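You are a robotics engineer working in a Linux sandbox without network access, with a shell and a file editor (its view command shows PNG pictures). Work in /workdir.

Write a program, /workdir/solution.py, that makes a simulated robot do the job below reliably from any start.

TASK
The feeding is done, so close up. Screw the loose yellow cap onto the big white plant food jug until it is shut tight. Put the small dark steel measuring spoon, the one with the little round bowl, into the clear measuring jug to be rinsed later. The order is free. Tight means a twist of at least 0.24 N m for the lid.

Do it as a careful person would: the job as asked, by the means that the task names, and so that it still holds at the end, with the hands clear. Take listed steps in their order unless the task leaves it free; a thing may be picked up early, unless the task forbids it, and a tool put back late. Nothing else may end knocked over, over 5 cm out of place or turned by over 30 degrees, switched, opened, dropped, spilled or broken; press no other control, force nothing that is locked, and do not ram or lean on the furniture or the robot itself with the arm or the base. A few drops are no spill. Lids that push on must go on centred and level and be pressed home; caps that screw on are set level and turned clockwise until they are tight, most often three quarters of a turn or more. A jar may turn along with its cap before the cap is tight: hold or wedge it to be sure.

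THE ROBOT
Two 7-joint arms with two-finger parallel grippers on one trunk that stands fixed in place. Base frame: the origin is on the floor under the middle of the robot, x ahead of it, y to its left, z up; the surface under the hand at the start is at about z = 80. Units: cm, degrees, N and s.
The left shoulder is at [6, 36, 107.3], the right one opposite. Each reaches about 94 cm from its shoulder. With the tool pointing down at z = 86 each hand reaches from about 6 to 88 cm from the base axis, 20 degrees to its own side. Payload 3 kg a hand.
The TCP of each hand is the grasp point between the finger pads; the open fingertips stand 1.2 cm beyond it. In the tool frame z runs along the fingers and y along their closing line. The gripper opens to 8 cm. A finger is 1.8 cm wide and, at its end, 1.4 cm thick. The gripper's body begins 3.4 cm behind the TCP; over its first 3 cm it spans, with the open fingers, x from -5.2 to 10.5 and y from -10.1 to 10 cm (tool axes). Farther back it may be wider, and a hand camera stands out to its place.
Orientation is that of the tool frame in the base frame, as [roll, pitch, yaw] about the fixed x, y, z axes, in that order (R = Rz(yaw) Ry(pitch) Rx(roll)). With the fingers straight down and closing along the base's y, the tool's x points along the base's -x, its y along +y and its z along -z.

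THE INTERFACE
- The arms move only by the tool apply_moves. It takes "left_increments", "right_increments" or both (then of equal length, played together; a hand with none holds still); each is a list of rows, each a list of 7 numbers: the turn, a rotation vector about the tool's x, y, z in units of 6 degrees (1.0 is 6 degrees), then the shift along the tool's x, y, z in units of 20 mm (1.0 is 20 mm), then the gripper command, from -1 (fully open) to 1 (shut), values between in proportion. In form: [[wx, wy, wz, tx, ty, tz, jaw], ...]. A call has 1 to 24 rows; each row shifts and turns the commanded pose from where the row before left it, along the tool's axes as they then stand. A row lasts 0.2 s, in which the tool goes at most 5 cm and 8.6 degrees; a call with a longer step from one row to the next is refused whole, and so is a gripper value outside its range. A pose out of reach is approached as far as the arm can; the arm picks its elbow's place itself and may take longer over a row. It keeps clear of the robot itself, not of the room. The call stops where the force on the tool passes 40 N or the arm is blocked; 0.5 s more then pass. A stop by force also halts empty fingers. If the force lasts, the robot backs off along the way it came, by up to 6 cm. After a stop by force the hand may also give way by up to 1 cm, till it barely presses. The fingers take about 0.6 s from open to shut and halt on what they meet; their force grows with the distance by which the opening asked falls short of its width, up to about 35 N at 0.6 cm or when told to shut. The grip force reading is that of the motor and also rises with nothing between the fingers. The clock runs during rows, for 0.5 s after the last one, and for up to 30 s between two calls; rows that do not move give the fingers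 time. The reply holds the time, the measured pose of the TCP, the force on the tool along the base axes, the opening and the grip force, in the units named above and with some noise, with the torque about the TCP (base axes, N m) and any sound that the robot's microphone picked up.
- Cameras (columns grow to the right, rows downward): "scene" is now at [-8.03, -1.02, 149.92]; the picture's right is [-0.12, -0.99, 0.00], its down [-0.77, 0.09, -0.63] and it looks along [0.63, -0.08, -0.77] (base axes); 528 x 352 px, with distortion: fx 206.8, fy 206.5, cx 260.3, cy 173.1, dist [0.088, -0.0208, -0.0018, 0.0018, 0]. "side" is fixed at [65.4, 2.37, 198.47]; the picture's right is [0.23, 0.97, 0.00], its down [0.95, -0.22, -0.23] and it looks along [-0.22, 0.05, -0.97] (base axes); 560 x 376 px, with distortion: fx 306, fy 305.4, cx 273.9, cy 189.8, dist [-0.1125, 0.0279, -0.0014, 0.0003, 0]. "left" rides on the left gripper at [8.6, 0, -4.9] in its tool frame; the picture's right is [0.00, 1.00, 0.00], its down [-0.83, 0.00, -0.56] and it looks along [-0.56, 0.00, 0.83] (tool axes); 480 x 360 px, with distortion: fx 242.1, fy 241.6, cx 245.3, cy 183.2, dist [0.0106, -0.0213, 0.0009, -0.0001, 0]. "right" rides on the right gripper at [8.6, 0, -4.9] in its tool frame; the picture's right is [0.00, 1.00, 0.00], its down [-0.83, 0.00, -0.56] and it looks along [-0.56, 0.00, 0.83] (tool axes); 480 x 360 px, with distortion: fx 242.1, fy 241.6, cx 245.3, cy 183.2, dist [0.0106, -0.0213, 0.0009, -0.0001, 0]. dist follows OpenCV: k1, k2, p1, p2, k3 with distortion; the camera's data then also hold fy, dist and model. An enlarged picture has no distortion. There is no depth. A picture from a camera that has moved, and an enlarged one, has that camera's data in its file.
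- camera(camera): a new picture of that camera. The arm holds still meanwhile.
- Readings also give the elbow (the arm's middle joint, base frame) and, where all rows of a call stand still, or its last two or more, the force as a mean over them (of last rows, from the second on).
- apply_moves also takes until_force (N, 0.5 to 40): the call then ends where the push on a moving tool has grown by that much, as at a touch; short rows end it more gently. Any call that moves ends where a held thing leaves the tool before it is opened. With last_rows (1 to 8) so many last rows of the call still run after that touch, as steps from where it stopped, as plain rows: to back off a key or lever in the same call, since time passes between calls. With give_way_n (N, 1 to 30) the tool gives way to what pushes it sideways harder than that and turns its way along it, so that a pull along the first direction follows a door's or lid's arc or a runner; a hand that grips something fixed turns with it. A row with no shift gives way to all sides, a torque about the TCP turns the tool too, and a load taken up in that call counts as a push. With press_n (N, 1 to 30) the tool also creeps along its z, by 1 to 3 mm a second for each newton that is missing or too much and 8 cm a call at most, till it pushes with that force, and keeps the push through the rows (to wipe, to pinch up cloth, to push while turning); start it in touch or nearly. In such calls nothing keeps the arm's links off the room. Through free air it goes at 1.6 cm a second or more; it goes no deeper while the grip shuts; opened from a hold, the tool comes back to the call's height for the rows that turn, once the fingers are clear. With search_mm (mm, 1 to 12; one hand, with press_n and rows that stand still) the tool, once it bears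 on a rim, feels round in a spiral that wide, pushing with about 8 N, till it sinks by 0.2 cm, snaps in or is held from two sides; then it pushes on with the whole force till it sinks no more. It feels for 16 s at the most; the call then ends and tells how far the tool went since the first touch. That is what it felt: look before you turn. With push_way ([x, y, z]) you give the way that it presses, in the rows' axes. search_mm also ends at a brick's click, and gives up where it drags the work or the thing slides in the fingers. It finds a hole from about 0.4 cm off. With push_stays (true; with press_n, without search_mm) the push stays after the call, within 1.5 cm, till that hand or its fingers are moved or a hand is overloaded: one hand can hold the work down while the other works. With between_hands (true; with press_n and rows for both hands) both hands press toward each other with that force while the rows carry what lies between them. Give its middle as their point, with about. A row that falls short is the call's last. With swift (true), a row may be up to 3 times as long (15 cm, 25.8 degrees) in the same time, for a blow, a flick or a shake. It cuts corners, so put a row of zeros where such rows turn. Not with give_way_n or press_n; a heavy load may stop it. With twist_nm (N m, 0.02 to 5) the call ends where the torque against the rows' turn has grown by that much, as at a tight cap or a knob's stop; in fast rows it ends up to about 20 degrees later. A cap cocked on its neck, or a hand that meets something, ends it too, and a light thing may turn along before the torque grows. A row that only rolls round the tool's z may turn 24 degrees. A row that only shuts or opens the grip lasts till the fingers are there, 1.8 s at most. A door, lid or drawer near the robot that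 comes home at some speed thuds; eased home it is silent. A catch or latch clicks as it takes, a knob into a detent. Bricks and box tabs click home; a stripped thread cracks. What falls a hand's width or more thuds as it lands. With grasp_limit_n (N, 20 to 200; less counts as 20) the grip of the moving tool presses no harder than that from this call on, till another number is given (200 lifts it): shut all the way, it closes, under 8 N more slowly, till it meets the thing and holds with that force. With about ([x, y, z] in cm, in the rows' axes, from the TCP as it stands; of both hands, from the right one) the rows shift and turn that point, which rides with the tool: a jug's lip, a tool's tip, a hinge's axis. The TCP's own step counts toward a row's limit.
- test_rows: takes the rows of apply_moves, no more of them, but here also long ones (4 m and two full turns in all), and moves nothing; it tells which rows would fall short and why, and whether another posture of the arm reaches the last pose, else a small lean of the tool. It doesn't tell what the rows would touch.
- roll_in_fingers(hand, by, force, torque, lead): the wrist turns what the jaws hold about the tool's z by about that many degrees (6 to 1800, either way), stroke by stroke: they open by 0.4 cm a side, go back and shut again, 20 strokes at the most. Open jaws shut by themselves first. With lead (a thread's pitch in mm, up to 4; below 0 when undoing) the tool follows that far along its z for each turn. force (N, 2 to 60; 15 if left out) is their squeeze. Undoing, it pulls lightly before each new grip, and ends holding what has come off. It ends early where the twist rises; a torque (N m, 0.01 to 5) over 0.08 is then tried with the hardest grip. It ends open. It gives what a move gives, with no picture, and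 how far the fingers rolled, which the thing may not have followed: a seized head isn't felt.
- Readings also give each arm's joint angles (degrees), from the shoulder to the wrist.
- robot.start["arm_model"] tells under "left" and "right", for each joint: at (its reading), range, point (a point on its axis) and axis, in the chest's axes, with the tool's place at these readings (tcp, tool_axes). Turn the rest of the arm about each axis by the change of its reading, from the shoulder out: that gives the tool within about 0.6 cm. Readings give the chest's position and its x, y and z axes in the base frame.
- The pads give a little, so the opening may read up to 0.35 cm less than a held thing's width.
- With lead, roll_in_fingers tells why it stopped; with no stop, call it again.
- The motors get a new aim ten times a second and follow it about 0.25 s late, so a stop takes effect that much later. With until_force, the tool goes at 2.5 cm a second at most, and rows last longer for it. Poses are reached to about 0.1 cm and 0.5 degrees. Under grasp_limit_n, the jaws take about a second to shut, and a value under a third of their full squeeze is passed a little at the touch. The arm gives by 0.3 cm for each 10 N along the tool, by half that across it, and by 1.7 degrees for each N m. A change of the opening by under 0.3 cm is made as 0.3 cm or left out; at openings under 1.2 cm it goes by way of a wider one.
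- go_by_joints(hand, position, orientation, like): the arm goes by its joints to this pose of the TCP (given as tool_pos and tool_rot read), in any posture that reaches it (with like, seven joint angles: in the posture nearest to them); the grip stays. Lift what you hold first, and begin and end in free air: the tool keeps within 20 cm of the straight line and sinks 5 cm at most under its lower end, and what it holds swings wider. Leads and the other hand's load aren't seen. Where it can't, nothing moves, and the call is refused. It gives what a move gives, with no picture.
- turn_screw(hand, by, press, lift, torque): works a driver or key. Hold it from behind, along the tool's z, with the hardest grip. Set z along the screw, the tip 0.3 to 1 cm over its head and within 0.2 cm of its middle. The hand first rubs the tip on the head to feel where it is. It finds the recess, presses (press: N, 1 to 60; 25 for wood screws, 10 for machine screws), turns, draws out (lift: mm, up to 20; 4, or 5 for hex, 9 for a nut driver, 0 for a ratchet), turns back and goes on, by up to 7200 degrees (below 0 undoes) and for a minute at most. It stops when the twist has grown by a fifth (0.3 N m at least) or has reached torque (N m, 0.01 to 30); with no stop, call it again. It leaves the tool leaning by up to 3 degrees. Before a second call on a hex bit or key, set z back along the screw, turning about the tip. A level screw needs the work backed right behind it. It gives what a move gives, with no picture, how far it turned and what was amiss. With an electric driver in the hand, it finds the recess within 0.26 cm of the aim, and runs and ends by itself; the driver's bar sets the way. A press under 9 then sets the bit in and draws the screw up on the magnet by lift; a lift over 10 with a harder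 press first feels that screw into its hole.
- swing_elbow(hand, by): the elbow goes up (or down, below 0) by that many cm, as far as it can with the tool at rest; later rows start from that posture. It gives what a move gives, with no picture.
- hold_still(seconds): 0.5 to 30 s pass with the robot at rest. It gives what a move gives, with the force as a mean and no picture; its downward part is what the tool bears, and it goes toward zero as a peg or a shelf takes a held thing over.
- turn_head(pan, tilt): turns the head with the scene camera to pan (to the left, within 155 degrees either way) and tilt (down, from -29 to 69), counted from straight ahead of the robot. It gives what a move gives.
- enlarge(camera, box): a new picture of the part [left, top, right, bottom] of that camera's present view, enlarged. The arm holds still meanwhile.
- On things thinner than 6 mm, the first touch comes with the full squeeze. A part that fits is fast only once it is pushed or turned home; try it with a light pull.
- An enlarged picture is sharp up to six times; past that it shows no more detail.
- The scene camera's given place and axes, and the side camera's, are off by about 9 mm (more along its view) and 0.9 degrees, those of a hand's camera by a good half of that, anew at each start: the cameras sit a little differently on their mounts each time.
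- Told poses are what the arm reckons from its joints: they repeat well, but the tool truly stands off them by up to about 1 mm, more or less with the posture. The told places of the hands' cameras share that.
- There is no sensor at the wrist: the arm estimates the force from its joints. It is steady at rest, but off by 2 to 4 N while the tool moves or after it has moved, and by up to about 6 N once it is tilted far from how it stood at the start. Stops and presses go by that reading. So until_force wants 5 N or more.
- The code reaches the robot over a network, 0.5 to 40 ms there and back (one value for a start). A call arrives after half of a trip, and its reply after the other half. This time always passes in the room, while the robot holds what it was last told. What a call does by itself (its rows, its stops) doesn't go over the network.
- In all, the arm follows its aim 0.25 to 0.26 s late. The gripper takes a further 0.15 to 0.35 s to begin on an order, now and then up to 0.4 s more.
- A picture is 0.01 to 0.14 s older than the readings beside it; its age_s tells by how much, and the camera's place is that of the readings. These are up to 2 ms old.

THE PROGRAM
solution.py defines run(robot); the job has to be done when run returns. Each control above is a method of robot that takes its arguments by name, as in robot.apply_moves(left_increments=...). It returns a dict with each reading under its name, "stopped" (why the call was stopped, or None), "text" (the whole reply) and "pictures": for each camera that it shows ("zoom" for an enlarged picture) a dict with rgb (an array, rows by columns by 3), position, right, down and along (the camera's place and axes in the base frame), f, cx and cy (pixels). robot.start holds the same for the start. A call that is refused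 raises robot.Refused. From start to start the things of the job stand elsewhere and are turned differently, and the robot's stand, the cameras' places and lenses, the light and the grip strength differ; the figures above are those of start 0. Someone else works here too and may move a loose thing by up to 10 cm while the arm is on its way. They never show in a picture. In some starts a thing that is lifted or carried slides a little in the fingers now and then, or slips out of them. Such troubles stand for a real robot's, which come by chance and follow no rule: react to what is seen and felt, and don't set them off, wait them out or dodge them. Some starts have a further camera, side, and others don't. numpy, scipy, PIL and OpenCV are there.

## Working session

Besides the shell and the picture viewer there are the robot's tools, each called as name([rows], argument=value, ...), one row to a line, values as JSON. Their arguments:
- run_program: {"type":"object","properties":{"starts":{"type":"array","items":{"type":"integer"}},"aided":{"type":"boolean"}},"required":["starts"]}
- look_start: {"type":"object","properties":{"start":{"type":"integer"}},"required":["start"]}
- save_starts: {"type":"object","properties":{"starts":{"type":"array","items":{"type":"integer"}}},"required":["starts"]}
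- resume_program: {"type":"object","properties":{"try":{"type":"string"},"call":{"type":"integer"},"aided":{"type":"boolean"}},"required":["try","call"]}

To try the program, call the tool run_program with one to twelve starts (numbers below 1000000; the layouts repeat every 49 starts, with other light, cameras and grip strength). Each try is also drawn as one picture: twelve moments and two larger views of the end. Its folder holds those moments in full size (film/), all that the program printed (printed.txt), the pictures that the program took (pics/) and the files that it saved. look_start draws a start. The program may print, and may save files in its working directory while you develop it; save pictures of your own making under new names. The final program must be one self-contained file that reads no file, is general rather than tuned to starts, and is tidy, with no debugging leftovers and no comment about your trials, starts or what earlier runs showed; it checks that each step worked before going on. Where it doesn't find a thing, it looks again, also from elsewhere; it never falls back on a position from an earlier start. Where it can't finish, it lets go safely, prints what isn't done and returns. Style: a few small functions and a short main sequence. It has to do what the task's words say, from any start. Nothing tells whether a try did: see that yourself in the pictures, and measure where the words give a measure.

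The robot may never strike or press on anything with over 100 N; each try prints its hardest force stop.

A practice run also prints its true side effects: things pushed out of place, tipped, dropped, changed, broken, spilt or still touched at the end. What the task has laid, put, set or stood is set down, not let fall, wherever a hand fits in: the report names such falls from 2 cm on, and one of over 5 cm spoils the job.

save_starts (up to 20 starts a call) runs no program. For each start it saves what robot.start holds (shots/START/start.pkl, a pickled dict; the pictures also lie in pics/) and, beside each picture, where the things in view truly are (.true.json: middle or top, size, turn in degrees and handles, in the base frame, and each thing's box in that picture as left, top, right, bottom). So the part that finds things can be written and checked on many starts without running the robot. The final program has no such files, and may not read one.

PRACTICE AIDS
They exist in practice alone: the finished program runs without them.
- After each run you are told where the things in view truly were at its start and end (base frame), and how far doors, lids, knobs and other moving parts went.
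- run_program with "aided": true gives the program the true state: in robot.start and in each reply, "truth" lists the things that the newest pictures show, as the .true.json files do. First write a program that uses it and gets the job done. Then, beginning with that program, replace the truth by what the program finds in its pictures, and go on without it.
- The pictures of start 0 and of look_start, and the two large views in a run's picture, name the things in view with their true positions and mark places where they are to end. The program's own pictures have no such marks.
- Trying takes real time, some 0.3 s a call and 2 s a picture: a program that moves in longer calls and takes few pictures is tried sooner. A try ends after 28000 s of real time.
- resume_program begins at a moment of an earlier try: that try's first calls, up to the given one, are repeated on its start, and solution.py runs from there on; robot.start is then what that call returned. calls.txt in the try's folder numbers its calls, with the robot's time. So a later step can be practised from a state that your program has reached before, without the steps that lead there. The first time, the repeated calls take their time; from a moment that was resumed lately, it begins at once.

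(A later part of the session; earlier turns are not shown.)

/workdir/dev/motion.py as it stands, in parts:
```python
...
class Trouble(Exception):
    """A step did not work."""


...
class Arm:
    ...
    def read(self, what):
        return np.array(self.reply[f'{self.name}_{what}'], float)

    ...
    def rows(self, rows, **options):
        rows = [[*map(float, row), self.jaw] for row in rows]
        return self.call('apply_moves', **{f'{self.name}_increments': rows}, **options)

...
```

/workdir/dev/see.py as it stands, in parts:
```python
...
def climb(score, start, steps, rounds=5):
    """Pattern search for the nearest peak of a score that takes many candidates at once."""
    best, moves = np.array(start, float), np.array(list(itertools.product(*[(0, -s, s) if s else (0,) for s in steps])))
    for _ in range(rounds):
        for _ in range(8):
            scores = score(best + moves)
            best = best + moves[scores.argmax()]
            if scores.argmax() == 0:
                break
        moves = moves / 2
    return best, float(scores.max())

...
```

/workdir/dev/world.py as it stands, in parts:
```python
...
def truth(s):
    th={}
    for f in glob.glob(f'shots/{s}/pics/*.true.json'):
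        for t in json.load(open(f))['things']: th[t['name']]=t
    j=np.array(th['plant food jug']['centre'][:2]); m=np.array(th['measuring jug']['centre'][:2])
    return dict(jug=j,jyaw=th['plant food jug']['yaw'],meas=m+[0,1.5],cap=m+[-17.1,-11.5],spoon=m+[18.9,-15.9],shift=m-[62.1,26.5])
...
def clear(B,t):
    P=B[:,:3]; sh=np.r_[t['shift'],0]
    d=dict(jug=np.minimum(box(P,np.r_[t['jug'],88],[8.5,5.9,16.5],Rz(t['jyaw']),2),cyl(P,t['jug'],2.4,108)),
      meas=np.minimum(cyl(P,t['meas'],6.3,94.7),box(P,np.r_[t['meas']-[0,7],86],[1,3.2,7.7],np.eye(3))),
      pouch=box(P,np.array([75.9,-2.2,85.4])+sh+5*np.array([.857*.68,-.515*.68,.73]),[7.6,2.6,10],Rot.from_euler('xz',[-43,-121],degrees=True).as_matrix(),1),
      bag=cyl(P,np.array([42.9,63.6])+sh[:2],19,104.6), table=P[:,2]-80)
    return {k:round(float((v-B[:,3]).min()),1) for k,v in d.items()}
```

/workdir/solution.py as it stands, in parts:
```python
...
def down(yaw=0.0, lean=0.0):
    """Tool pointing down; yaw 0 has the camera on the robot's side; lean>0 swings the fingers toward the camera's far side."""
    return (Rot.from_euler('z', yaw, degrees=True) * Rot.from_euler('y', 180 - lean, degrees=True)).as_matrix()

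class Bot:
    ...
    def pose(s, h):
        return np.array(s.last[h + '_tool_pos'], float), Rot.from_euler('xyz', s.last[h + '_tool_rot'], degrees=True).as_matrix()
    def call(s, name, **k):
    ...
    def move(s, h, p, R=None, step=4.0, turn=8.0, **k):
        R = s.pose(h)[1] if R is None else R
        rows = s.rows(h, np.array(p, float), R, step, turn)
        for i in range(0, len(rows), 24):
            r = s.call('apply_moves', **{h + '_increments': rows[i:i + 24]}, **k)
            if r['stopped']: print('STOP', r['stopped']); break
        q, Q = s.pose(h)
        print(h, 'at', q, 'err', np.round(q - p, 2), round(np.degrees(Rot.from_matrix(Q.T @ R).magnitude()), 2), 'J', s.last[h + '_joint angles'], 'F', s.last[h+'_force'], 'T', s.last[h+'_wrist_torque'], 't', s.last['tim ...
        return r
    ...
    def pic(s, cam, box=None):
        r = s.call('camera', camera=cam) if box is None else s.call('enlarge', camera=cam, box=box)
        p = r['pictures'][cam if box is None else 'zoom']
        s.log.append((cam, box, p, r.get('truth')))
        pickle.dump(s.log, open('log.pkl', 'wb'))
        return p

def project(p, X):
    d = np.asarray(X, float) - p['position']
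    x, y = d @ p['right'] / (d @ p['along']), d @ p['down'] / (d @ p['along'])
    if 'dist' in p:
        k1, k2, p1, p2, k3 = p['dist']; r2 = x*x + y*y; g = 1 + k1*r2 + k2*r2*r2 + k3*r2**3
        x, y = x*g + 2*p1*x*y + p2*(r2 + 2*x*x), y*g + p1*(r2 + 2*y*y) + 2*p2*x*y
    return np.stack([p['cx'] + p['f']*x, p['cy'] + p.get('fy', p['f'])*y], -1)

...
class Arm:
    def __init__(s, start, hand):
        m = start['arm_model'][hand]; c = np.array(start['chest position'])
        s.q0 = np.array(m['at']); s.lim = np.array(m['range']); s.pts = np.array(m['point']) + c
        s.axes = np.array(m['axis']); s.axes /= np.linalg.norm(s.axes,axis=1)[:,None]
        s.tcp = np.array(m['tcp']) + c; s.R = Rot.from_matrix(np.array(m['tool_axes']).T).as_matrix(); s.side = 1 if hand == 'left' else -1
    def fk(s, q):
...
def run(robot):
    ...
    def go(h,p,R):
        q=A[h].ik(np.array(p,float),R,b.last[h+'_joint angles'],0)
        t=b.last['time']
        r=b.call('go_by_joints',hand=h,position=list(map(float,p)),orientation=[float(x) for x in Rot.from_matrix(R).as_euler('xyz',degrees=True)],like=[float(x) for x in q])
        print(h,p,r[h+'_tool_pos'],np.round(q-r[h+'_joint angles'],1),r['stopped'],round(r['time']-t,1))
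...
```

```bash
cd /workdir && cat > dev/main.py <<'E'
"""Puts the measuring spoon into the measuring jug and screws the cap onto the plant food jug.

Lengths are in cm, angles in degrees. A place is (x, y, yaw). "Beaker" is the clear measuring jug.
"""
import itertools
from typing import NamedTuple

import cv2
import numpy as np
from scipy.spatial.transform import Rotation

UP = np.array([0.0, 0.0, 1.0])
TABLE = 80.0
BENCH = np.array([56.0, 0.0, TABLE])
NECK_TOP, RIM_TOP = TABLE + 26.8, TABLE + 14.6
CAP_HEIGHT, CAP_RADIUS = 2.2, 2.4
CAP_GRIP = 1.6
CAMERA, SIGHT = np.array([8.6, 0.0, -4.9]), np.array([-0.56, 0.0, 0.83])


class Trouble(Exception):
    """A step did not work."""


# Geometry

def direction(degrees):
    a = np.radians(degrees)
    return np.stack([np.cos(a), np.sin(a), 0 * a], -1)


def turn(vector):
    return cv2.Rodrigues(np.asarray(vector, float))[0]


def at(place, height):
    return np.array([place[0], place[1], height])


def apart(a, b):
    return np.hypot(a[0] - b[0], a[1] - b[1])


def grid(*axes):
    return np.array(list(itertools.product(*axes)), float)


def strokes(corners):
    return np.stack([corners[:-1], corners[1:]], 1)


def line(start, end, count=8):
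    return strokes(np.linspace(start, end, count + 1))


def ring(radius, height, count=24):
    return strokes(radius * direction(np.linspace(0, 360, count + 1)) + height * UP)


def mirrored(model):
    return np.vstack([model, model * [1, -1, 1]])


def placed(model, places):
    """The model's points at each of the places."""
    x, y, yaw = places.reshape(-1, 3).T.reshape(3, -1, *[1] * (model.ndim - 1))
    flat = (model[..., 0] + 1j * model[..., 1]) * np.exp(1j * np.radians(yaw)) + x + 1j * y
    return np.stack(np.broadcast_arrays(flat.real, flat.imag, model[..., 2]), -1)


def climb(score, start, steps):
    """Pattern search for the nearest peak of a score that takes many candidates at once."""
    best, moves = np.array(start, float), grid(*[(0, -s, s) if s else (0,) for s in steps])
    for _ in range(4):
        for _ in range(8):
            scores = score(best + moves)
            best = best + moves[scores.argmax()]
            if scores.argmax() == 0:
                break
        moves = moves / 2
    return best, float(scores.max())


# Seeing: each thing is a set of short strokes that should lie along edges of the picture.

NECK = np.vstack([ring(2.0, NECK_TOP), ring(2.09, NECK_TOP - 1.1, 16)])
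RINGS = {'cap': ring(2.3, TABLE + CAP_HEIGHT), 'spoon': ring(1.96, TABLE + 1.9), 'neck': NECK, 'jug': NECK,
         'beaker': np.vstack([ring(5.88, RIM_TOP), ring(4.92, TABLE + 0.1, 16)])}
SPOON = np.vstack([RINGS['spoon'], mirrored(line((-1.7, 1.35, TABLE + 1.75), (-9.4, 0.85, TABLE + 0.3), 14))])
FINGERS = mirrored(np.vstack([
    line((.88, 4.9, .96), (.88, 4.9, -.55), 12), line((.88, 4.82, -.55), (-.88, 4.82, -.55)),
    line((.88, 4.83, -.55), (.88, 5.53, -1.7), 6), line((.88, 4, .96), (.88, 5.38, .96), 10),
    line((.88, 5.38, .96), (.88, 5.38, -.55), 6), line((-.88, 4, -.55), (-.88, 4.7, -.55), 6)]))
GOOD_FIT = {'cap': 0.35, 'spoon': 0.32, 'neck': 0.3, 'jug': 0.31, 'beaker': 0.25}


class View:
    """A picture with its camera, and the direction and clarity of its edges."""

    def __init__(self, picture, shift=0.0, roll=0.0):
        self.picture = picture
        self.eye = np.array(picture['position']) + shift
        self.axes = np.array([picture['right'], picture['down'], picture['along']])
        self.axes = self.axes @ turn(np.radians(roll) * self.axes[2]).T
        self.rgb = cv2.GaussianBlur(picture['rgb'].astype(np.float32), (0, 0), 0.8)
        edges = ((cv2.Sobel(self.rgb, -1, 0, 1) - 1j * cv2.Sobel(self.rgb, -1, 1, 0)) ** 2).sum(2)
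        strength = np.abs(edges)
        edges /= strength + cv2.GaussianBlur(strength, (0, 0), 2) + 3 * np.median(strength) + 20
        self.edges = np.float32(np.dstack([edges.real, edges.imag]))

    def project(self, points):
        """Pixels, as column + i row."""
        x, y, z = np.moveaxis(np.float32(points - self.eye) @ np.float32(self.axes.T), -1, 0)
        z = np.maximum(z, np.hypot(x, y) / 2 + 1e-3)
        x, y, p = x / z, y / z, self.picture
        k1, k2, p1, p2, k3 = p.get('dist', [0] * 5)
        r = x * x + y * y
        bulge = 1 + r * (k1 + r * (k2 + r * k3)) + 2 * (p1 * y + p2 * x)
        return p['cx'] + p['f'] * (x * bulge + p2 * r) + 1j * (p['cy'] + p.get('fy', p['f']) * (y * bulge + p1 * r))

    def agreement(self, models):
        """How well each model's strokes lie along edges."""
        ends = self.project(models)
        way = np.exp(2j * np.angle(ends[..., 1] - ends[..., 0]))
        edges = sample(self.edges, ends.mean(-1))
        return (edges[..., 0] * way.real + edges[..., 1] * way.imag).mean(-1)

    def colours(self, place, radius, height):
        return sample(self.rgb, self.project(placed(ring(radius, height)[:, 0], place)))[0]

    def fit(self, model, place, turning=0):
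        return climb(lambda places: self.agreement(placed(model, places)), place, (0.1, 0.1, turning))


def sample(image, pixels):
    return cv2.remap(image, np.float32(pixels.real), np.float32(pixels.imag), cv2.INTER_LINEAR)


def yellowness(rgb):
    return (rgb[..., :2].min(-1) - rgb[..., 2]) / (rgb.max(-1) + 20)


def mount_error(picture, tcp, R):
    """Where the open fingers show in a hand's picture tells how its camera is shifted and rolled."""
    view = View(picture)
    eye, along = (view.eye - tcp) @ R, view.axes[2] @ R

    def score(errors):
        rolls = Rotation.from_rotvec(np.radians(errors[:, 3:]) * along).as_matrix()
        seen = eye + (FINGERS - eye - errors[:, None, None, :3]) @ rolls[:, None]
        return view.agreement(tcp + seen @ R.T)

    errors = grid(*[np.arange(-1.6, 1.61, 0.125)] * 3, [0])
    peaks = [climb(score, errors[i], (0.06, 0.06, 0.06, 0.5)) for i in np.argsort(-score(errors))[:5]]
    return max(peaks, key=lambda peak: peak[1])


def ring_peaks(view, rings, near, span):
    """The places within span of near where level rings fit the picture best."""
    p = view.picture
    rows, columns = np.indices(view.rgb.shape[:2])[:, ::2, ::2]
    rays = np.dstack([(columns - p['cx']) / p['f'], (rows - p['cy']) / p['f'], np.ones(rows.shape)]) @ view.axes
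    places = (view.eye + rays * (rings[0, 0, 2] - view.eye[2]) / np.minimum(rays[..., 2:], -1e-3)) * [1, 1, 0]
    within = np.abs(places[..., :2] - near[:2]).max(-1) < span
    scores = np.zeros(rows.shape, np.float32)
    for row in np.flatnonzero(within.any(1)):
        scores[row, within[row]] = view.agreement(rings + places[row, within[row]][:, None, None])
    peaks = (scores == cv2.dilate(scores, np.ones((3, 3)))) & (scores > 0.05)
    return places[peaks][np.argsort(-scores[peaks])[:12]]


def jug_outline(eye):
    """The near edge of the jug's foot and its two sides, as seen from eye, in the jug's own axes."""
    way = direction(np.linspace(0, 360, 49))
    foot = strokes(way / np.linalg.norm(way / [8.26, 5.8, 1], 5.3, 1)[:, None] + (TABLE + 1.3) * UP)
    near = np.cross(eye - foot[:, 0], foot[:, 1] - foot[:, 0])[:, 2] > 0
    return np.vstack([foot[near]] + [line(end + 2 * UP, end + 12 * UP) for end in foot[near != np.roll(near, 1), 0]])


def judge_cap(view, place, score):
    wall, around = yellowness(view.colours(place, 2.3, TABLE + 1.5)), yellowness(view.colours(place, 4.5, TABLE + 1))
    return place, score * (np.percentile(wall, 80) - np.median(around) > 0.1)


def judge_spoon(view, place, score):
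    turned = place + grid([0], [0], range(0, 360, 3))
    place, score = view.fit(SPOON, turned[view.agreement(placed(SPOON, turned)).argmax()], 1)
    bowl, around = view.colours(place, 1.5, TABLE + 1.9), view.colours(place, 3.3, TABLE + 1)
    return place, score * (np.median(bowl) < 0.65 * np.median(around))


def judge_jug(view, place, score):
    best, shifts = (0.0, 0), grid(*[np.arange(-1.2, 1.3, 0.4)] * 2, [0])
    for yaw in range(0, 180, 4):
        body = jug_outline((view.eye - place) @ turn(np.radians(yaw) * UP))
        if len(body):
            best = max(best, (view.agreement(placed(body, place + shifts + yaw * UP)).max(), yaw))
    return place + best[1] * UP, (score + best[0]) / 2


def find(view, name, near, span):
    """The place of a thing within span of near, or None."""
    judge = {'cap': judge_cap, 'spoon': judge_spoon, 'jug': judge_jug}.get(name)
    found = [view.fit(RINGS[name], place) for place in ring_peaks(view, RINGS[name], near, span)]
    if judge:
        found = [judge(view, *candidate) for candidate in found]
    place, score = max(found, key=lambda candidate: candidate[1], default=(None, 0))
    note('find', name, place, score)
    return place if score > GOOD_FIT[name] else None


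# Moving

# Balls around the forearm (inward, back from the wrist, radius) and the hand (tool axes, radius).
FOREARM = np.array([(-0.5, 0, 5.2), (4, 0, 5.2), (8.2, 0, 5), (9, 6, 3.6), (8.5, 10, 3.3), (8, 14, 3.3),
                    (5.2, 18, 4.5), (0.5, 22, 5.7), (0, 28, 5.7), (0, 34, 5.7)])
HAND = np.array([(0, 0, z, 4.6) for z in (-13, -17, -21, -24.5)]
                + [(0, y, -5.5, 2) for y in np.linspace(-8.3, 8.3, 9)]
                + [(0, y, z, 3) for y in np.linspace(-7.5, 7.5, 5) for z in (-8, -11)]
                + [(0, y, z, 1.1) for y in (-5, 0, 5) for z in (0, -2)]
                + [(8.7, 0, -5.3, 2), (5.5, 0, -8, 1.5), (-3.6, 0, -7.4, 1.9), (-3.6, 0, -9.5, 1.9)])


class Posture(NamedTuple):
    """The fingers point down, the camera behind them looking toward heading.

    Lean swings the fingers forward from there; swing turns the elbow outward.
    """
    position: np.ndarray
    heading: float
    lean: float = 0.0
    swing: float = 0.0

    @property
    def axes(self):
        return Rotation.from_euler('yz', [180 - self.lean, self.heading], degrees=True).as_matrix()

    def moved(self, by):
        return self._replace(position=self.position + by)


class Arm:
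    def __init__(self, robot, name):
        model, chest = robot.start['arm_model'][name], np.array(robot.start['chest position'])
        self.robot, self.name, self.side = robot, name, 1 if name == 'left' else -1
        self.reply, self.jaw, self.swing = robot.start, -1.0, 0.0
        self.zero, self.limits = np.array(model['at']), np.array(model['range']) + [6, -6]
        self.points, self.axes = np.array(model['point']) + chest, np.array(model['axis'])
        self.axes /= np.linalg.norm(self.axes, axis=1, keepdims=True)
        self.tcp, self.tool = model['tcp'] + chest, Rotation.from_matrix(np.transpose(model['tool_axes'])).as_matrix()
        self.shoulder = self.points[0]
        self.rest = Posture(np.array([36.0, 50.0 * self.side, TABLE + 55]), 0, -20)
        self.mount = mount_error(robot.start['pictures'][name], *self.pose())[0]

    def read(self, what):
        return np.array(self.reply[f'{self.name}_{what}'], float)

    def pose(self):
        return self.read('tool_pos'), Rotation.from_euler('xyz', self.read('tool_rot'), degrees=True).as_matrix()

    def posture(self):
        position, R = self.pose()
        heading = np.degrees(np.arctan2(-R[0, 1], R[1, 1]))
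        return Posture(position, heading, np.degrees(np.arctan2(R[:, 2] @ direction(heading), -R[2, 2])), self.swing)

    def bearing(self, place):
        return np.degrees(np.arctan2(place[1] - self.shoulder[1], place[0] - self.shoulder[0]))

    def forward(self, joints):
        """The tool's position and axes, and each joint's point and axis."""
        R, t, points, axes = np.eye(3), np.zeros(3), [], []
        for point, axis, angle in zip(self.points, self.axes, np.radians(joints - self.zero)):
            points.append(R @ point + t)
            axes.append(R @ axis)
            R = R @ turn(axis * angle)
            t = points[-1] - R @ point
        return R @ self.tcp + t, R @ self.tool, np.array(points), np.array(axes)

    def solve(self, posture):
        """The joint angles of a posture, or None if it is out of reach."""
        R = posture.axes
        flange = posture.position - 20.7 * R[:, 2]
        out = flange - self.shoulder
        if np.linalg.norm(out) > 81:
            return None
        out /= np.linalg.norm(out)
        across = turn(out * np.radians(-self.side * posture.swing)) @ np.cross(UP, out)
        bearing = self.bearing(flange)
        joints = np.array([-self.side * bearing, 20, 0, 100, 0, 70, self.side * (posture.heading - bearing)])
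        for _ in range(40):
            tcp, tool, points, axes = self.forward(joints)
            elbow = points[3]
            error = np.r_[posture.position - tcp, 20 * cv2.Rodrigues(R @ tool.T)[0].ravel(),
                          across @ (self.shoulder - elbow)]
            if np.linalg.norm(error) < 0.03:
                joints[6] = (joints[6] - self.limits[6, 0]) % 360 + self.limits[6, 0]
                within = (joints >= self.limits[:, 0]).all() and (joints <= self.limits[:, 1]).all()
                return joints if within and joints[3] > 38 else None
            jacobian = np.vstack([np.cross(axes, tcp - points).T, 20 * axes.T,
                                  np.cross(axes, elbow - points) @ across * (np.arange(7) < 3)])
            step = np.degrees(jacobian.T @ np.linalg.solve(jacobian @ jacobian.T + 0.3 * np.eye(7), error))
            joints = joints + step * min(1, 20 / np.abs(step).max())
        return None

    def raised(self, posture, height):
        """The posture lifted to a height, drawn toward the shoulder as far as reach asks; None if it can't be."""
        lift = max(height - posture.position[2], 0) * UP
        for back in range(0, 19, 3):
            high = posture.moved(lift - back * direction(self.bearing(posture.position)))
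            if self.solve(high) is not None:
                return high
        return None

    def balls(self, joints):
        tcp, tool, points, axes = self.forward(joints)
        elbow, wrist = points[3], points[4]
        back = axes[4] * np.sign(axes[4] @ (elbow - wrist))
        centres = [tcp + HAND[:, :3] @ tool.T, wrist - self.side * FOREARM[:, :1] * axes[5] + FOREARM[:, 1:2] * back,
                   elbow + np.outer([-6, 0, 6], axes[3])]
        return np.vstack(centres), np.r_[HAND[:, 3], FOREARM[:, 2], 6, 6, 6]

    def call(self, control, **arguments):
        self.reply = getattr(self.robot, control)(**arguments)
        return self.reply['stopped']

    def rows(self, rows, **options):
        rows = [[*map(float, row), self.jaw] for row in rows]
        return self.call('apply_moves', **{f'{self.name}_increments': rows}, **options)

    def grip(self, width):
        self.jaw = 1 - width / 4
        self.rows(np.zeros((2, 6)))
        return float(self.read('width'))

    def slide(self, posture, step=2.0, **options):
        """Moves the tool along a straight line; tells whether it was stopped on the way."""
        start, tool = self.pose()
        spin = Rotation.from_matrix(tool.T @ posture.axes).as_rotvec()
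        shift = (posture.position - start) @ tool
        count = int(max(np.linalg.norm(shift) / step, np.degrees(np.linalg.norm(spin)) / 7)) + 1
        rows = [np.r_[np.degrees(spin) / 6, shift @ turn(spin * i / count) / 2] / count for i in range(count)]
        return any(self.rows(rows[i:i + 24], **options) for i in range(0, count, 24))

    def move(self, posture, step=2.0):
        if self.slide(posture, step) or np.linalg.norm(self.pose()[0] - posture.position) > 1:
            raise Trouble(f'the {self.name} hand did not get through')
        note('move', self.name, self.read('joint angles') - self.solve(posture) if self.solve(posture) is not None else None)

    def touch(self, posture):
        """Goes gently toward a posture till it is there or meets something; gives the height reached."""
        self.slide(posture, 0.3, until_force=5)
        return self.pose()[0][2]

    def go(self, posture):
        """Goes through free air, by the joints."""
        angles = Rotation.from_matrix(posture.axes).as_euler('xyz', degrees=True)
        self.swing = posture.swing
        if self.call('go_by_joints', hand=self.name, position=posture.position.tolist(), orientation=angles.tolist(),
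                     like=self.solve(posture).tolist()):
            raise Trouble(f'the {self.name} arm was stopped on its way')

    def view(self):
        picture = self.robot.camera(camera=self.name)['pictures'][self.name]
        return View(picture, self.pose()[1] @ self.mount[:3], self.mount[3])


def solid(beside, above):
    """The distance from a body, given how far one is beside it and above it."""
    return np.hypot(np.maximum(beside, 0), np.maximum(above, 0)) + np.minimum(np.maximum(beside, above), 0)


class Bench:
    """The robot's two arms and what is known of the things in front of it."""

    def __init__(self, robot):
        self.robot, self.places = robot, {}
        self.arms = [Arm(robot, 'left'), Arm(robot, 'right')]

    def clearance(self, arm, joints):
        """The smallest gap between the arm and the two jugs."""
        if joints is None:
            return -np.inf
        centres, radii = arm.balls(joints)
        z = centres[:, 2]
        gaps = [z - TABLE + 5]
        if 'jug' in self.places:
            x, y, _ = ((centres - self.places['jug']) @ turn(np.radians(self.places['jug'][2]) * UP)).T
            gaps += [solid(solid(np.abs(x) - 6.5, np.abs(y) - 3.9) - 2, z - NECK_TOP + 2.3),
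                     solid(np.hypot(x, y) - CAP_RADIUS, z - NECK_TOP - 0.6)]
        if 'beaker' in self.places:
            away = apart(centres.T, self.places['beaker'])
            gaps += [solid(away - 7.2, z - RIM_TOP), solid(away - 10.2, z - RIM_TOP + 1)]
        return float((np.min(gaps, 0) - radii).min())

    def room(self, arm, posture):
        """The smallest gap on the way down to a working posture."""
        return min(self.clearance(arm, arm.solve(posture.moved(height * UP))) for height in (0, 7, 14))

    def choose(self, options):
        """The first of the options (arm, posture) that has ample room, else the one with the most."""
        best, most = None, 0.3
        for arm, posture in options:
            room = self.room(arm, posture)
            if room > most + 0.15:
                best, most = (arm, posture), room
            if most > 3:
                break
        note('choose', best and (best[0].name, best[1]), most)
        if best is None:
            raise Trouble('there is no room for the hand')
        return best

    def travel(self, arm, goal):
        """Rises, crosses over by the joints as low as is safe, and comes down."""
        for other in self.arms:
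            if other is not arm and goal is not arm.rest:
                self.park(other)
        start = arm.posture()
        for height in TABLE + np.array([26, 32, 38, 44, 50]):
            ends = [arm.raised(start, height), arm.raised(goal, height)]
            if all(ends) and min(self.clearance(arm, joints) for joints in np.linspace(*map(arm.solve, ends), 16)) > 4:
                break
        else:
            raise Trouble(f'there is no free way for the {arm.name} arm')
        if np.linalg.norm(ends[0].position - start.position) > 0.5:
            arm.move(ends[0], 3)
        arm.go(ends[1])
        if np.linalg.norm(ends[1].position - goal.position) > 0.5:
            arm.move(goal)

    def park(self, *arms):
        for arm in arms or self.arms:
            if np.linalg.norm(arm.pose()[0] - arm.rest.position) > 2:
                self.travel(arm, arm.rest)

    def by_distance(self, place):
        return sorted(self.arms, key=lambda arm: apart(arm.shoulder, place))

    def head_view(self, centre, half):
        """An enlarged picture of the part of the bench around centre."""
        whole = View(self.robot.camera(camera='scene')['pictures']['scene'])
        pixels = whole.project(at(centre, TABLE) + grid([-half, half], [-half, half], [0, 12]))
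        box = np.clip([pixels.real.min(), pixels.imag.min(), pixels.real.max(), pixels.imag.max()],
                      0, whole.rgb.shape[1::-1] * 2)
        return View(self.robot.enlarge(camera='scene', box=box.astype(int).tolist())['pictures']['zoom'])

    def hand_views(self, target, arms=None):
        """Pictures of a point from above, each from another side."""
        for lean, aside in ((-26, 0), (-10, 0), (-10, 50), (-10, -50), (5, 0)):
            for arm in arms or self.by_distance(target):
                posture = Posture(target, arm.bearing(target) + aside, lean)
                sight, camera = posture.axes @ SIGHT, posture.axes @ CAMERA
                posture = posture.moved(sight * (TABLE + 40 + camera[2] - target[2]) / sight[2] - camera)
                if arm.solve(posture) is not None:
                    self.travel(arm, posture)
                    yield arm.view()
                    break

    def lookouts(self):
        """Pictures of the whole bench: from the head first, then from the hands."""
        self.park()
        self.robot.turn_head(pan=0, tilt=48)
        yield self.head_view(BENCH, 38)
        for centre in BENCH + grid([-12, 15], [20, -20], [0]):
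            yield self.head_view(centre, 24)
        for centre in BENCH + grid([-12, 15], [16, -16], [0]):
            yield next(self.hand_views(centre))

    def survey(self, *names):
        """Finds roughly where the things are."""
        missing = list(names)
        for view in self.lookouts():
            for name in list(missing):
                place = find(view, name, BENCH, 48)
                if place is not None:
                    self.places[name] = place
                    missing.remove(name)
            if not missing:
                return
        raise Trouble(f"can't find the {' or the '.join(missing)}")

    def inspect(self, name, arms=None):
        """Measures from above where a roughly known thing is."""
        rough = self.places[name]
        for view in self.hand_views(at(rough, RINGS[name][0, 0, 2]), arms):
            if self.look(view, name, 7):
                return
        raise Trouble(f'the {name} is not where it was')

    def look(self, view, name, span):
        """Updates a thing's place from a hand's picture; tells whether it shows within span of it."""
        place = find(view, 'neck' if name == 'jug' else name, self.places[name], span)
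        if place is not None:
            self.places[name] = at(place, self.places[name][2]) if name == 'jug' else place
        return place is not None


# The spoon

def spoon_grasps(bench):
    place = bench.places['spoon']
    position = at(place, TABLE + 1.45) - 8.0 * direction(place[2])
    return [(arm, Posture(position, place[2], lean, swing))
            for swing in (0, -25, 25, -45) for lean in (14, 8, 0, -10) for arm in bench.by_distance(place)]


def pick_up_spoon(bench):
    arm, grasp = bench.choose(spoon_grasps(bench))
    bench.travel(arm, grasp.moved(9 * UP))
    if not bench.look(arm.view(), 'spoon', 2):
        raise Trouble('the spoon is not where it was')
    grasp = spoon_grasps(bench)[0][1]._replace(lean=grasp.lean, swing=grasp.swing)
    arm.grip(4)
    arm.move(grasp.moved(2.5 * UP))
    height = arm.touch(grasp.moved(-0.6 * UP))
    note('touch', height)
    if height > grasp.position[2] + 0.5:
        raise Trouble('the hand met something above the spoon')
    grasp = grasp._replace(position=at(grasp.position, height + 0.15))
    arm.move(grasp)
    note('width', arm.grip(0))
    arm.view()
    arm.move(grasp.moved(9 * UP), 1)
    arm.view()
    if not 1.2 < arm.read('width') < 2.9:
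        raise Trouble('the spoon is not in the fingers')
    return arm


def put_spoon_in_beaker(bench, arm):
    def release_posture(heading):
        return Posture(at(bench.places['beaker'], RIM_TOP + 0.9) - 2.5 * direction(heading), heading, -48)

    bench.inspect('beaker', [arm])
    bearing = arm.bearing(bench.places['beaker'])
    _, high = bench.choose((arm, release_posture(bearing + aside)._replace(lean=-58).moved(13 * UP))
                           for aside in (0, -30, 30, -60, 60, -90, 90))
    bench.travel(arm, high)
    if not bench.look(arm.view(), 'beaker', 2):
        raise Trouble('the measuring jug is not where it was')
    bench.head_view(bench.places['beaker'], 14)
    low = release_posture(high.heading)
    arm.move(low._replace(lean=-58).moved(5 * UP))
    arm.slide(low, 0.5, until_force=6)
    bench.look(arm.view(), 'beaker', 2)
    bench.head_view(bench.places['beaker'], 14)
    if arm.read('width') < 1.2:
        raise Trouble('the spoon slipped out of the fingers')
    arm.grip(3)
    arm.move(low.moved(12 * UP))
    arm.grip(8)


def rinse_spoon(bench):
    bench.survey('jug', 'beaker', 'spoon')
    for name in ('jug', 'beaker', 'spoon'):
        bench.inspect(name)
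    put_spoon_in_beaker(bench, pick_up_spoon(bench))
    next(bench.hand_views(at(bench.places['beaker'], RIM_TOP - 6)))
    bench.park()
    bench.head_view(bench.places['beaker'], 14)


# The cap

def neck_postures(bench, arms, lean, height):
    position = at(bench.places['jug'], height)
    return [(arm, Posture(position, arm.bearing(position) + aside, lean))
            for aside in (0, -40, 40, -80, 80, -120, 120) for arm in arms]


def cap_grasps(bench):
    position = at(bench.places['cap'], TABLE + CAP_GRIP)
    arms = [arm for arm in bench.by_distance(bench.places['jug'])
            if any(bench.room(*option) > 3 for option in neck_postures(bench, [arm], 0, NECK_TOP + 5))]
    return [(arm, Posture(position, arm.bearing(position) + aside, lean, swing))
            for lean in (0, 10, 18) for swing in (0, -25, 25) for arm in arms
            for aside in sorted(range(-180, 180, 20), key=abs)]


def pick_up_cap(bench):
    arm, grasp = bench.choose(cap_grasps(bench))
    bench.travel(arm, grasp.moved(7 * UP))
    if not bench.look(arm.view(), 'cap', 2):
        raise Trouble('the cap is not where it was')
    grasp = grasp._replace(position=at(bench.places['cap'], grasp.position[2]))
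    arm.move(grasp.moved(3 * UP))
    arm.view()
    if arm.touch(grasp) > grasp.position[2] + 0.4:
        raise Trouble('the hand met something above the cap')
    note('width', arm.grip(0))
    arm.view()
    arm.move(grasp.moved(7 * UP), 1)
    if abs(arm.read('width') - 2 * CAP_RADIUS) > 0.4:
        raise Trouble('the cap is not in the fingers')
    return arm


def set_cap_on_neck(bench, arm):
    _, high = bench.choose(neck_postures(bench, [arm], arm.posture().lean, NECK_TOP + 10))
    bench.travel(arm, high)
    if abs(arm.read('width') - 2 * CAP_RADIUS) > 0.4:
        raise Trouble('the cap slipped out of the fingers')
    if not bench.look(arm.view(), 'jug', 2):
        raise Trouble('the jug is not where it was')
    seat = high._replace(position=at(bench.places['jug'], NECK_TOP))
    arm.move(seat.moved(3 * UP))
    arm.view()
    height = arm.touch(seat.moved(-0.6 * UP))
    note('seat', height)
    arm.view()
    if height > NECK_TOP + 0.5:
        arm.move(high)
        raise Trouble('the cap did not go onto the neck')
    arm.grip(6.5)
    arm.move(seat._replace(lean=0))


def tighten_cap(bench, arm):
    arm.call('roll_in_fingers', hand=arm.name, by=720, force=30, torque=0.45, lead=4)
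    note('roll', arm.reply['text'].splitlines()[-6:], arm.posture())
    arm.jaw = -1.0
    arm.grip(8)
    arm.move(arm.posture().moved(7 * UP))
    arm.view()


def close_jug(bench):
    bench.survey('jug', 'cap')
    for name in ('jug', 'cap'):
        bench.inspect(name)
    arm = pick_up_cap(bench)
    set_cap_on_neck(bench, arm)
    tighten_cap(bench, arm)


def attempt(bench, step):
    for _ in range(2):
        try:
            return step(bench)
        except Trouble as trouble:
            print(f'{step.__name__}: {trouble}')
            for arm in bench.arms:
                arm.view()
                arm.grip(8)


def run(robot):
    bench = Bench(robot)
    attempt(bench, rinse_spoon)
    attempt(bench, close_jug)
    bench.park()
E
cat > dev/debug.py <<'E'


import pickle as _pickle
import traceback as _traceback
_LOG, _TRUTH = [], {}
np.set_printoptions(precision=2, suppress=True, linewidth=200)
_NAMES = {'cap': 'lid', 'jug': 'plant food jug', 'neck': 'plant food jug', 'beaker': 'measuring jug', 'spoon': 'measuring spoon'}


def _write(text):
    with open('notes.txt', 'a') as f:
        f.write(text + '\n')


def note(*things):
    extra = ''
    if things[0] == 'find' and things[2] is not None and _NAMES[things[1]] in _TRUTH:
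        t = _TRUTH[_NAMES[things[1]]]
        c = np.array(t['centre'], float)
        if things[1] == 'spoon': c = c + 4.1 * direction(t['yaw'])
        if things[1] == 'beaker': c = c - 1.5 * direction(t['yaw'])
        extra = f" ERR {things[2][:2] - c[:2]} yaw {t['yaw']}"
    _write('    ' + ' '.join(f'{t:.2f}' if isinstance(t, (float, np.floating)) else str(t) for t in things) + extra)


class _Spy:
    def __init__(self, robot):
        self._robot, self.start, self.Refused, self._n = robot, robot.start, robot.Refused, 0
        self._truth(robot.start)

    def _truth(self, reply):
        for t in reply.get('truth') or []:
            old = _TRUTH.get(t['name'])
            if t['name'] in _NAMES.values() and (old is None or np.abs(np.subtract(old['centre'], t['centre'])).max() > 0.25 or abs(old['yaw'] - t['yaw']) > 1.5 or abs(old['tilt'] - t['tilt']) > 1.5):
                _write(f"    TRUTH {t['name']} {t['centre']} yaw {t['yaw']} tilt {t['tilt']}")
                _TRUTH[t['name']] = t
            elif t['name'] in _NAMES.values():
                old['centre'] = t['centre']

    def __getattr__(self, name):
        def call(**k):
            self._n += 1
            try:
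                r = getattr(self._robot, name)(**k)
            except self.Refused as e:
                _write(f'{self._n} {name} REFUSED {e}')
                raise
            who = '<'.join(f.name for f in _traceback.extract_stack()[-2:-7:-1] if f.name not in ('call', 'rows', '<genexpr>', 'run', '_run'))
            h = k.get('hand') or ('left' if 'left_increments' in k else 'right' if 'right_increments' in k else None)
            text = f'{self._n} {name} {who}'
            if h:
                heard = [l for l in r['text'].splitlines() if l.startswith('heard')]
                text += f" t={r['time']} {h} {r[h + '_tool_pos']} {r[h + '_tool_rot']} w={r[h + '_width']} F={r[h + '_force']} T={r[h + '_wrist_torque']} {r['stopped'] or ''} {heard or ''}"
            _write(text)
            self._truth(r)
            if r.get('pictures'):
                _LOG.append((self._n, who, k, r['pictures'], r.get('truth'), dict(_LAST)))
            elif 'left_tool_pos' in r:
                _LAST.update({a: b for a, b in r.items() if a.startswith(('left_', 'right_'))})
            return r
        return call


_LAST = {}
_run = run


def run(robot):
    try:
        _run(_Spy(robot))
    except Exception:
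        print(_traceback.format_exc()[-900:])
    finally:
        _pickle.dump(({k: v for k, v in robot.start.items()}, _LOG), open('log.pkl', 'wb'))
E
cat > dev/build.sh <<'E'
cd /workdir && cat dev/main.py dev/debug.py > solution.py && python3 -c "import ast;ast.parse(open('solution.py').read())"
E
sh dev/build.sh
cat > dev/t17.py <<'E'
import sys,time,pickle,types; sys.path.insert(0,'dev')
import main; from main import *; import world
last=[None]
def note(*a): last[0]=a
main.note=note
d=pickle.load(open('shots/0/start.pkl','rb')); b=Bench(types.SimpleNamespace(start=d)); print([a.mount for a in b.arms],[a.solve(a.rest) for a in b.arms])
for s in range(49):
    t=world.truth(s); b.places={'jug':np.r_[t['jug'],t['jyaw']],'beaker':np.r_[t['meas'],0],'cap':np.r_[t['cap'],0],'spoon':np.r_[t['spoon']+4.1*direction(-25)[:2],-25]}
    out=f'{s}'; t0=time.time()
    for f in (spoon_grasps,cap_grasps):
        try:
            a,p=b.choose(f(b)); c,r=a.balls(a.solve(p)); w=world.clear(np.c_[c,r],t)
            out+=f' | {a.name} h{p.heading:.0f} l{p.lean} s{p.swing} room {last[0][2]:.1f} pouch {w["pouch"]} bag {w["bag"]}'
        except Trouble: out+=' | NONE'
    print(out,round(time.time()-t0,1))
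E
python3 dev/t17.py
```

```text
[array([ 0.295 , -0.005 ,  0.0625, -0.625 ]), array([ 0.3475,  0.135 , -0.0125, -0.375 ])] [array([-20.09109724, -21.41825582,   0.27373475,  97.0882484 ,
        -7.84166324, 122.97810834, -23.05176294]), array([-20.09656644, -21.40692145,   0.25207949,  97.08030882,
        -7.85760302, 122.9763484 , -23.07755381])]
0 | left h-25 l-10 s0 room 2.9 pouch -0.5 bag 10.0 | left h-108 l0 s25 room 2.5 pouch 20.6 bag 16.1 1.2
1 | left h-25 l-10 s0 room 2.9 pouch -0.5 bag 6.5 | right h50 l0 s0 room 5.5 pouch 20.5 bag 22.0 0.1
2 | left h-25 l0 s0 room 2.0 pouch 0.2 bag 9.3 | right h50 l0 s0 room 5.5 pouch 20.5 bag 21.9 0.1
3 | left h-25 l-10 s0 room 2.9 pouch -0.5 bag 14.4 | left h8 l0 s25 room 3.9 pouch 23.4 bag 15.9 0.5
4 | right h-25 l-10 s0 room 2.9 pouch -0.5 bag 30.5 | right h-43 l18 s-25 room 1.3 pouch 28.0 bag 19.0 0.8
5 | left h-25 l-10 s0 room 2.9 pouch -0.5 bag 10.9 | left h-97 l0 s0 room 3.8 pouch 21.1 bag 18.9 0.2
6 | left h-25 l-10 s0 room 2.9 pouch -0.5 bag 10.9 | left h3 l0 s25 room 3.5 pouch 24.0 bag 15.2 0.4
7 | left h-25 l-10 s0 room 2.9 pouch -0.5 bag 14.4 | left h-112 l10 s25 room 2.0 pouch 20.7 bag 13.8 1.4
8 | right h-25 l-10 s-45 room 2.8 pouch -0.5 bag 24.4 | right h-92 l10 s-25 room 1.3 pouch 21.9 bag 15.6 0.8
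9 | left h-25 l-10 s0 room 2.9 pouch -0.5 bag 6.5 | right h50 l0 s0 room 5.5 pouch 20.5 bag 22.0 0.1
10 | left h-25 l-10 s0 room 2.9 pouch -0.5 bag 10.9 | left h-97 l0 s0 room 3.8 pouch 21.1 bag 18.9 0.2
11 | left h-25 l0 s0 room 2.0 pouch 0.2 bag 4.7 | left h2 l0 s0 room 5.0 pouch 24.1 bag 18.8 0.1
12 | left h-25 l-10 s0 room 2.9 pouch -0.5 bag 10.9 | right h54 l0 s0 room 5.5 pouch 20.4 bag 22.3 0.1
13 | left h-25 l-10 s0 room 2.9 pouch -0.5 bag 6.5 | right h50 l0 s0 room 5.5 pouch 20.5 bag 22.0 0.1
14 | left h-25 l-10 s0 room 2.9 pouch -0.5 bag 10.9 | left h-97 l0 s0 room 3.8 pouch 21.1 bag 18.9 0.2
15 | left h-25 l-10 s0 room 2.9 pouch -0.5 bag 10.0 | right h53 l0 s0 room 3.9 pouch 20.5 bag 22.2 0.1
16 | left h-25 l-10 s0 room 2.9 pouch -0.5 bag 10.9 | right h54 l0 s0 room 5.5 pouch 20.4 bag 22.3 0.1
17 | left h-25 l-10 s0 room 2.9 pouch -0.5 bag 6.5 | right h50 l0 s0 room 5.5 pouch 20.5 bag 22.0 0.2
18 | right h-25 l-10 s0 room 2.9 pouch -0.5 bag 30.5 | left h-114 l18 s0 room 1.5 pouch 20.7 bag 15.1 1.3
19 | left h-25 l-10 s0 room 2.9 pouch -0.5 bag 10.0 | right h53 l0 s0 room 5.5 pouch 20.5 bag 22.2 0.1
20 | left h-25 l-10 s0 room 2.9 pouch -0.5 bag 14.4 | right h56 l0 s0 room 5.5 pouch 20.4 bag 22.6 0.1
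21 | left h-25 l0 s0 room 2.0 pouch 0.2 bag 4.7 | left h-98 l0 s0 room 3.9 pouch 21.0 bag 18.8 0.1
22 | left h-25 l-10 s0 room 2.9 pouch -0.5 bag 10.9 | left h3 l0 s25 room 5.1 pouch 24.0 bag 15.2 0.5
23 | left h-25 l-10 s0 room 2.9 pouch -0.5 bag 14.4 | right h56 l0 s0 room 4.2 pouch 20.4 bag 22.6 0.1
24 | left h-25 l-10 s0 room 2.9 pouch -0.5 bag 6.5 | right h50 l0 s0 room 5.5 pouch 20.5 bag 22.0 0.1
25 | left h-25 l-10 s0 room 2.9 pouch -0.5 bag 10.9 | left h3 l0 s0 room 4.9 pouch 24.0 bag 18.9 0.2
26 | left h-25 l-10 s0 room 2.9 pouch -0.5 bag 10.9 | left h-97 l0 s0 room 3.1 pouch 21.1 bag 18.9 0.2
27 | left h-25 l-10 s0 room 2.9 pouch -0.5 bag 10.9 | right h54 l0 s0 room 5.5 pouch 20.4 bag 22.3 0.1
28 | left h-25 l-10 s0 room 2.9 pouch -0.5 bag 10.9 | right h54 l0 s0 room 4.5 pouch 20.4 bag 22.3 0.1
29 | left h-25 l0 s0 room 2.0 pouch 0.2 bag 4.7 | left h-98 l10 s0 room 2.0 pouch 21.4 bag 18.1 1.2
30 | left h-25 l-10 s0 room 2.9 pouch -0.5 bag 10.9 | right h54 l0 s0 room 5.5 pouch 20.4 bag 22.3 0.1
31 | left h-25 l-10 s0 room 2.9 pouch -0.5 bag 10.9 | right h54 l0 s0 room 5.5 pouch 20.4 bag 22.3 0.1
32 | left h-25 l-10 s0 room 2.9 pouch -0.5 bag 6.5 | right h50 l0 s0 room 3.2 pouch 20.5 bag 22.0 0.1
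33 | left h-25 l-10 s0 room 2.9 pouch -0.5 bag 10.9 | right h54 l0 s0 room 5.5 pouch 20.4 bag 22.3 0.1
34 | left h-25 l-10 s0 room 2.9 pouch -0.5 bag 14.4 | left h-92 l0 s0 room 2.8 pouch 21.5 bag 19.0 1.4
35 | left h-25 l0 s0 room 2.0 pouch 0.2 bag 4.7 | left h-98 l0 s0 room 3.9 pouch 21.0 bag 18.8 0.1
36 | left h-25 l-10 s0 room 2.9 pouch -0.5 bag 10.9 | left h-97 l0 s25 room 3.4 pouch 21.1 bag 15.2 0.5
37 | left h-25 l0 s0 room 2.0 pouch 0.2 bag 9.3 | right h50 l0 s0 room 5.5 pouch 20.5 bag 21.9 0.2
38 | left h-25 l-10 s0 room 2.9 pouch -0.5 bag 14.4 | right h56 l0 s0 room 5.5 pouch 20.4 bag 22.6 0.1
39 | left h-25 l-10 s0 room 2.9 pouch -0.5 bag 6.5 | right h50 l0 s0 room 3.6 pouch 20.5 bag 22.0 0.1
40 | left h-25 l-10 s25 room 2.9 pouch -0.5 bag 5.4 | left h-17 l10 s0 room 3.2 pouch 26.9 bag 16.3 0.6
41 | right h-25 l-10 s0 room 2.9 pouch -0.5 bag 31.4 | left h-7 l0 s0 room 4.0 pouch 25.0 bag 17.8 0.2
42 | left h-25 l8 s0 room 1.5 pouch 0.4 bag 6.9 | right h46 l0 s0 room 5.5 pouch 20.6 bag 21.5 0.0
43 | left h-25 l-10 s0 room 2.9 pouch -0.5 bag 10.0 | right h53 l0 s0 room 5.4 pouch 20.5 bag 22.2 0.1
44 | left h-25 l-10 s0 room 2.9 pouch -0.5 bag 10.9 | left h-97 l0 s0 room 3.8 pouch 21.1 bag 18.9 0.2
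45 | left h-25 l-10 s0 room 2.9 pouch -0.5 bag 6.5 | right h50 l0 s0 room 5.5 pouch 20.5 bag 22.0 0.2
46 | right h-25 l8 s0 room 1.1 pouch 0.4 bag 27.2 | left h-106 l18 s0 room 1.7 pouch 21.1 bag 16.0 1.2
47 | left h-25 l-10 s0 room 2.9 pouch -0.5 bag 10.0 | right h53 l0 s0 room 5.5 pouch 20.5 bag 22.2 0.1
48 | right h-25 l-10 s-45 room 2.0 pouch -0.5 bag 24.4 | right h8 l18 s0 room 3.5 pouch 24.8 bag 19.6 0.5
```

```bash
cd /workdir && sed -i 's/for lean in (14, 8, 0, -10) for arm/for lean in (10,) for arm/' dev/main.py && sh dev/build.sh
```

```text
(no output)
```

run_program(starts=[1,5,11], aided=true)

```text
start 1: the program ran to its end; ended at 137 s after 113 calls; force stops 0; side effects: feed jug/cap is still touched; tablespoon was dropped, not set down; picture: runs/015_start1/film.png
truly, at the start (base frame, cm): plant food jug middle [30.1, -25.0, 93.4], turned -112.0 degrees; measuring spoon middle [76.0, 0.6, 80.4], turned -25.0 degrees; measuring jug middle [57.1, 16.5, 87.3], turned -90.0 degrees
truly, at the end (base frame, cm): plant food jug middle [30.1, -25.0, 93.4], turned -112.0 degrees; measuring spoon middle [58.5, 17.2, 85.0], turned -140.0 degrees; measuring jug middle [57.1, 16.5, 87.3], turned -90.0 degrees; grow bag rim middle [37.9, 53.6, 99.3]
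rinse_spoon: there is no room for the hand
rinse_spoon: the spoon is not where it was
close_jug: the cap did not go onto the neck
close_jug: the cap is not where it was

start 5: the program ran to its end; ended at 124 s after 103 calls; force stops 0; side effects: none; picture: runs/015_start5/film.png
truly, at the start (base frame, cm): plant food jug middle [39.6, -8.2, 93.4], turned -147.0 degrees; measuring spoon middle [76.0, 5.6, 80.4], turned -25.0 degrees; measuring jug middle [57.1, 21.5, 87.3], turned -90.0 degrees; grow bag rim middle [37.9, 58.6, 99.3]
truly, at the end (base frame, cm): plant food jug middle [39.6, -8.2, 93.4], turned -147.0 degrees; measuring spoon middle [54.6, 23.8, 85.6], turned -17.0 degrees; measuring jug middle [57.1, 21.6, 87.3], turned -90.0 degrees; grow bag rim middle [37.9, 58.6, 99.3]
rinse_spoon: the measuring jug is not where it was
rinse_spoon: the spoon is not where it was
close_jug: the cap did not go onto the neck
close_jug: the cap is not where it was

start 11: the program ran to its end; ended at 135 s after 116 calls; force stops 0; side effects: feed jug/cap is still touched; picture: runs/015_start11/film.png
truly, at the start (base frame, cm): plant food jug middle [36.4, -15.8, 93.4], turned 156.0 degrees; measuring spoon middle [81.0, 0.6, 80.4], turned -25.0 degrees; measuring jug middle [62.1, 16.5, 87.3], turned -90.0 degrees; grow bag rim middle [42.9, 53.6, 99.3]
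truly, at the end (base frame, cm): plant food jug middle [36.4, -15.8, 93.4], turned 156.0 degrees; measuring spoon middle [61.9, 20.9, 85.5], turned -82.0 degrees; measuring jug middle [62.1, 16.6, 87.3], turned -90.0 degrees; grow bag rim middle [42.9, 53.6, 99.3]
rinse_spoon: the measuring jug is not where it was
rinse_spoon: the spoon is not where it was
close_jug: the cap did not go onto the neck
close_jug: can't find the cap
```

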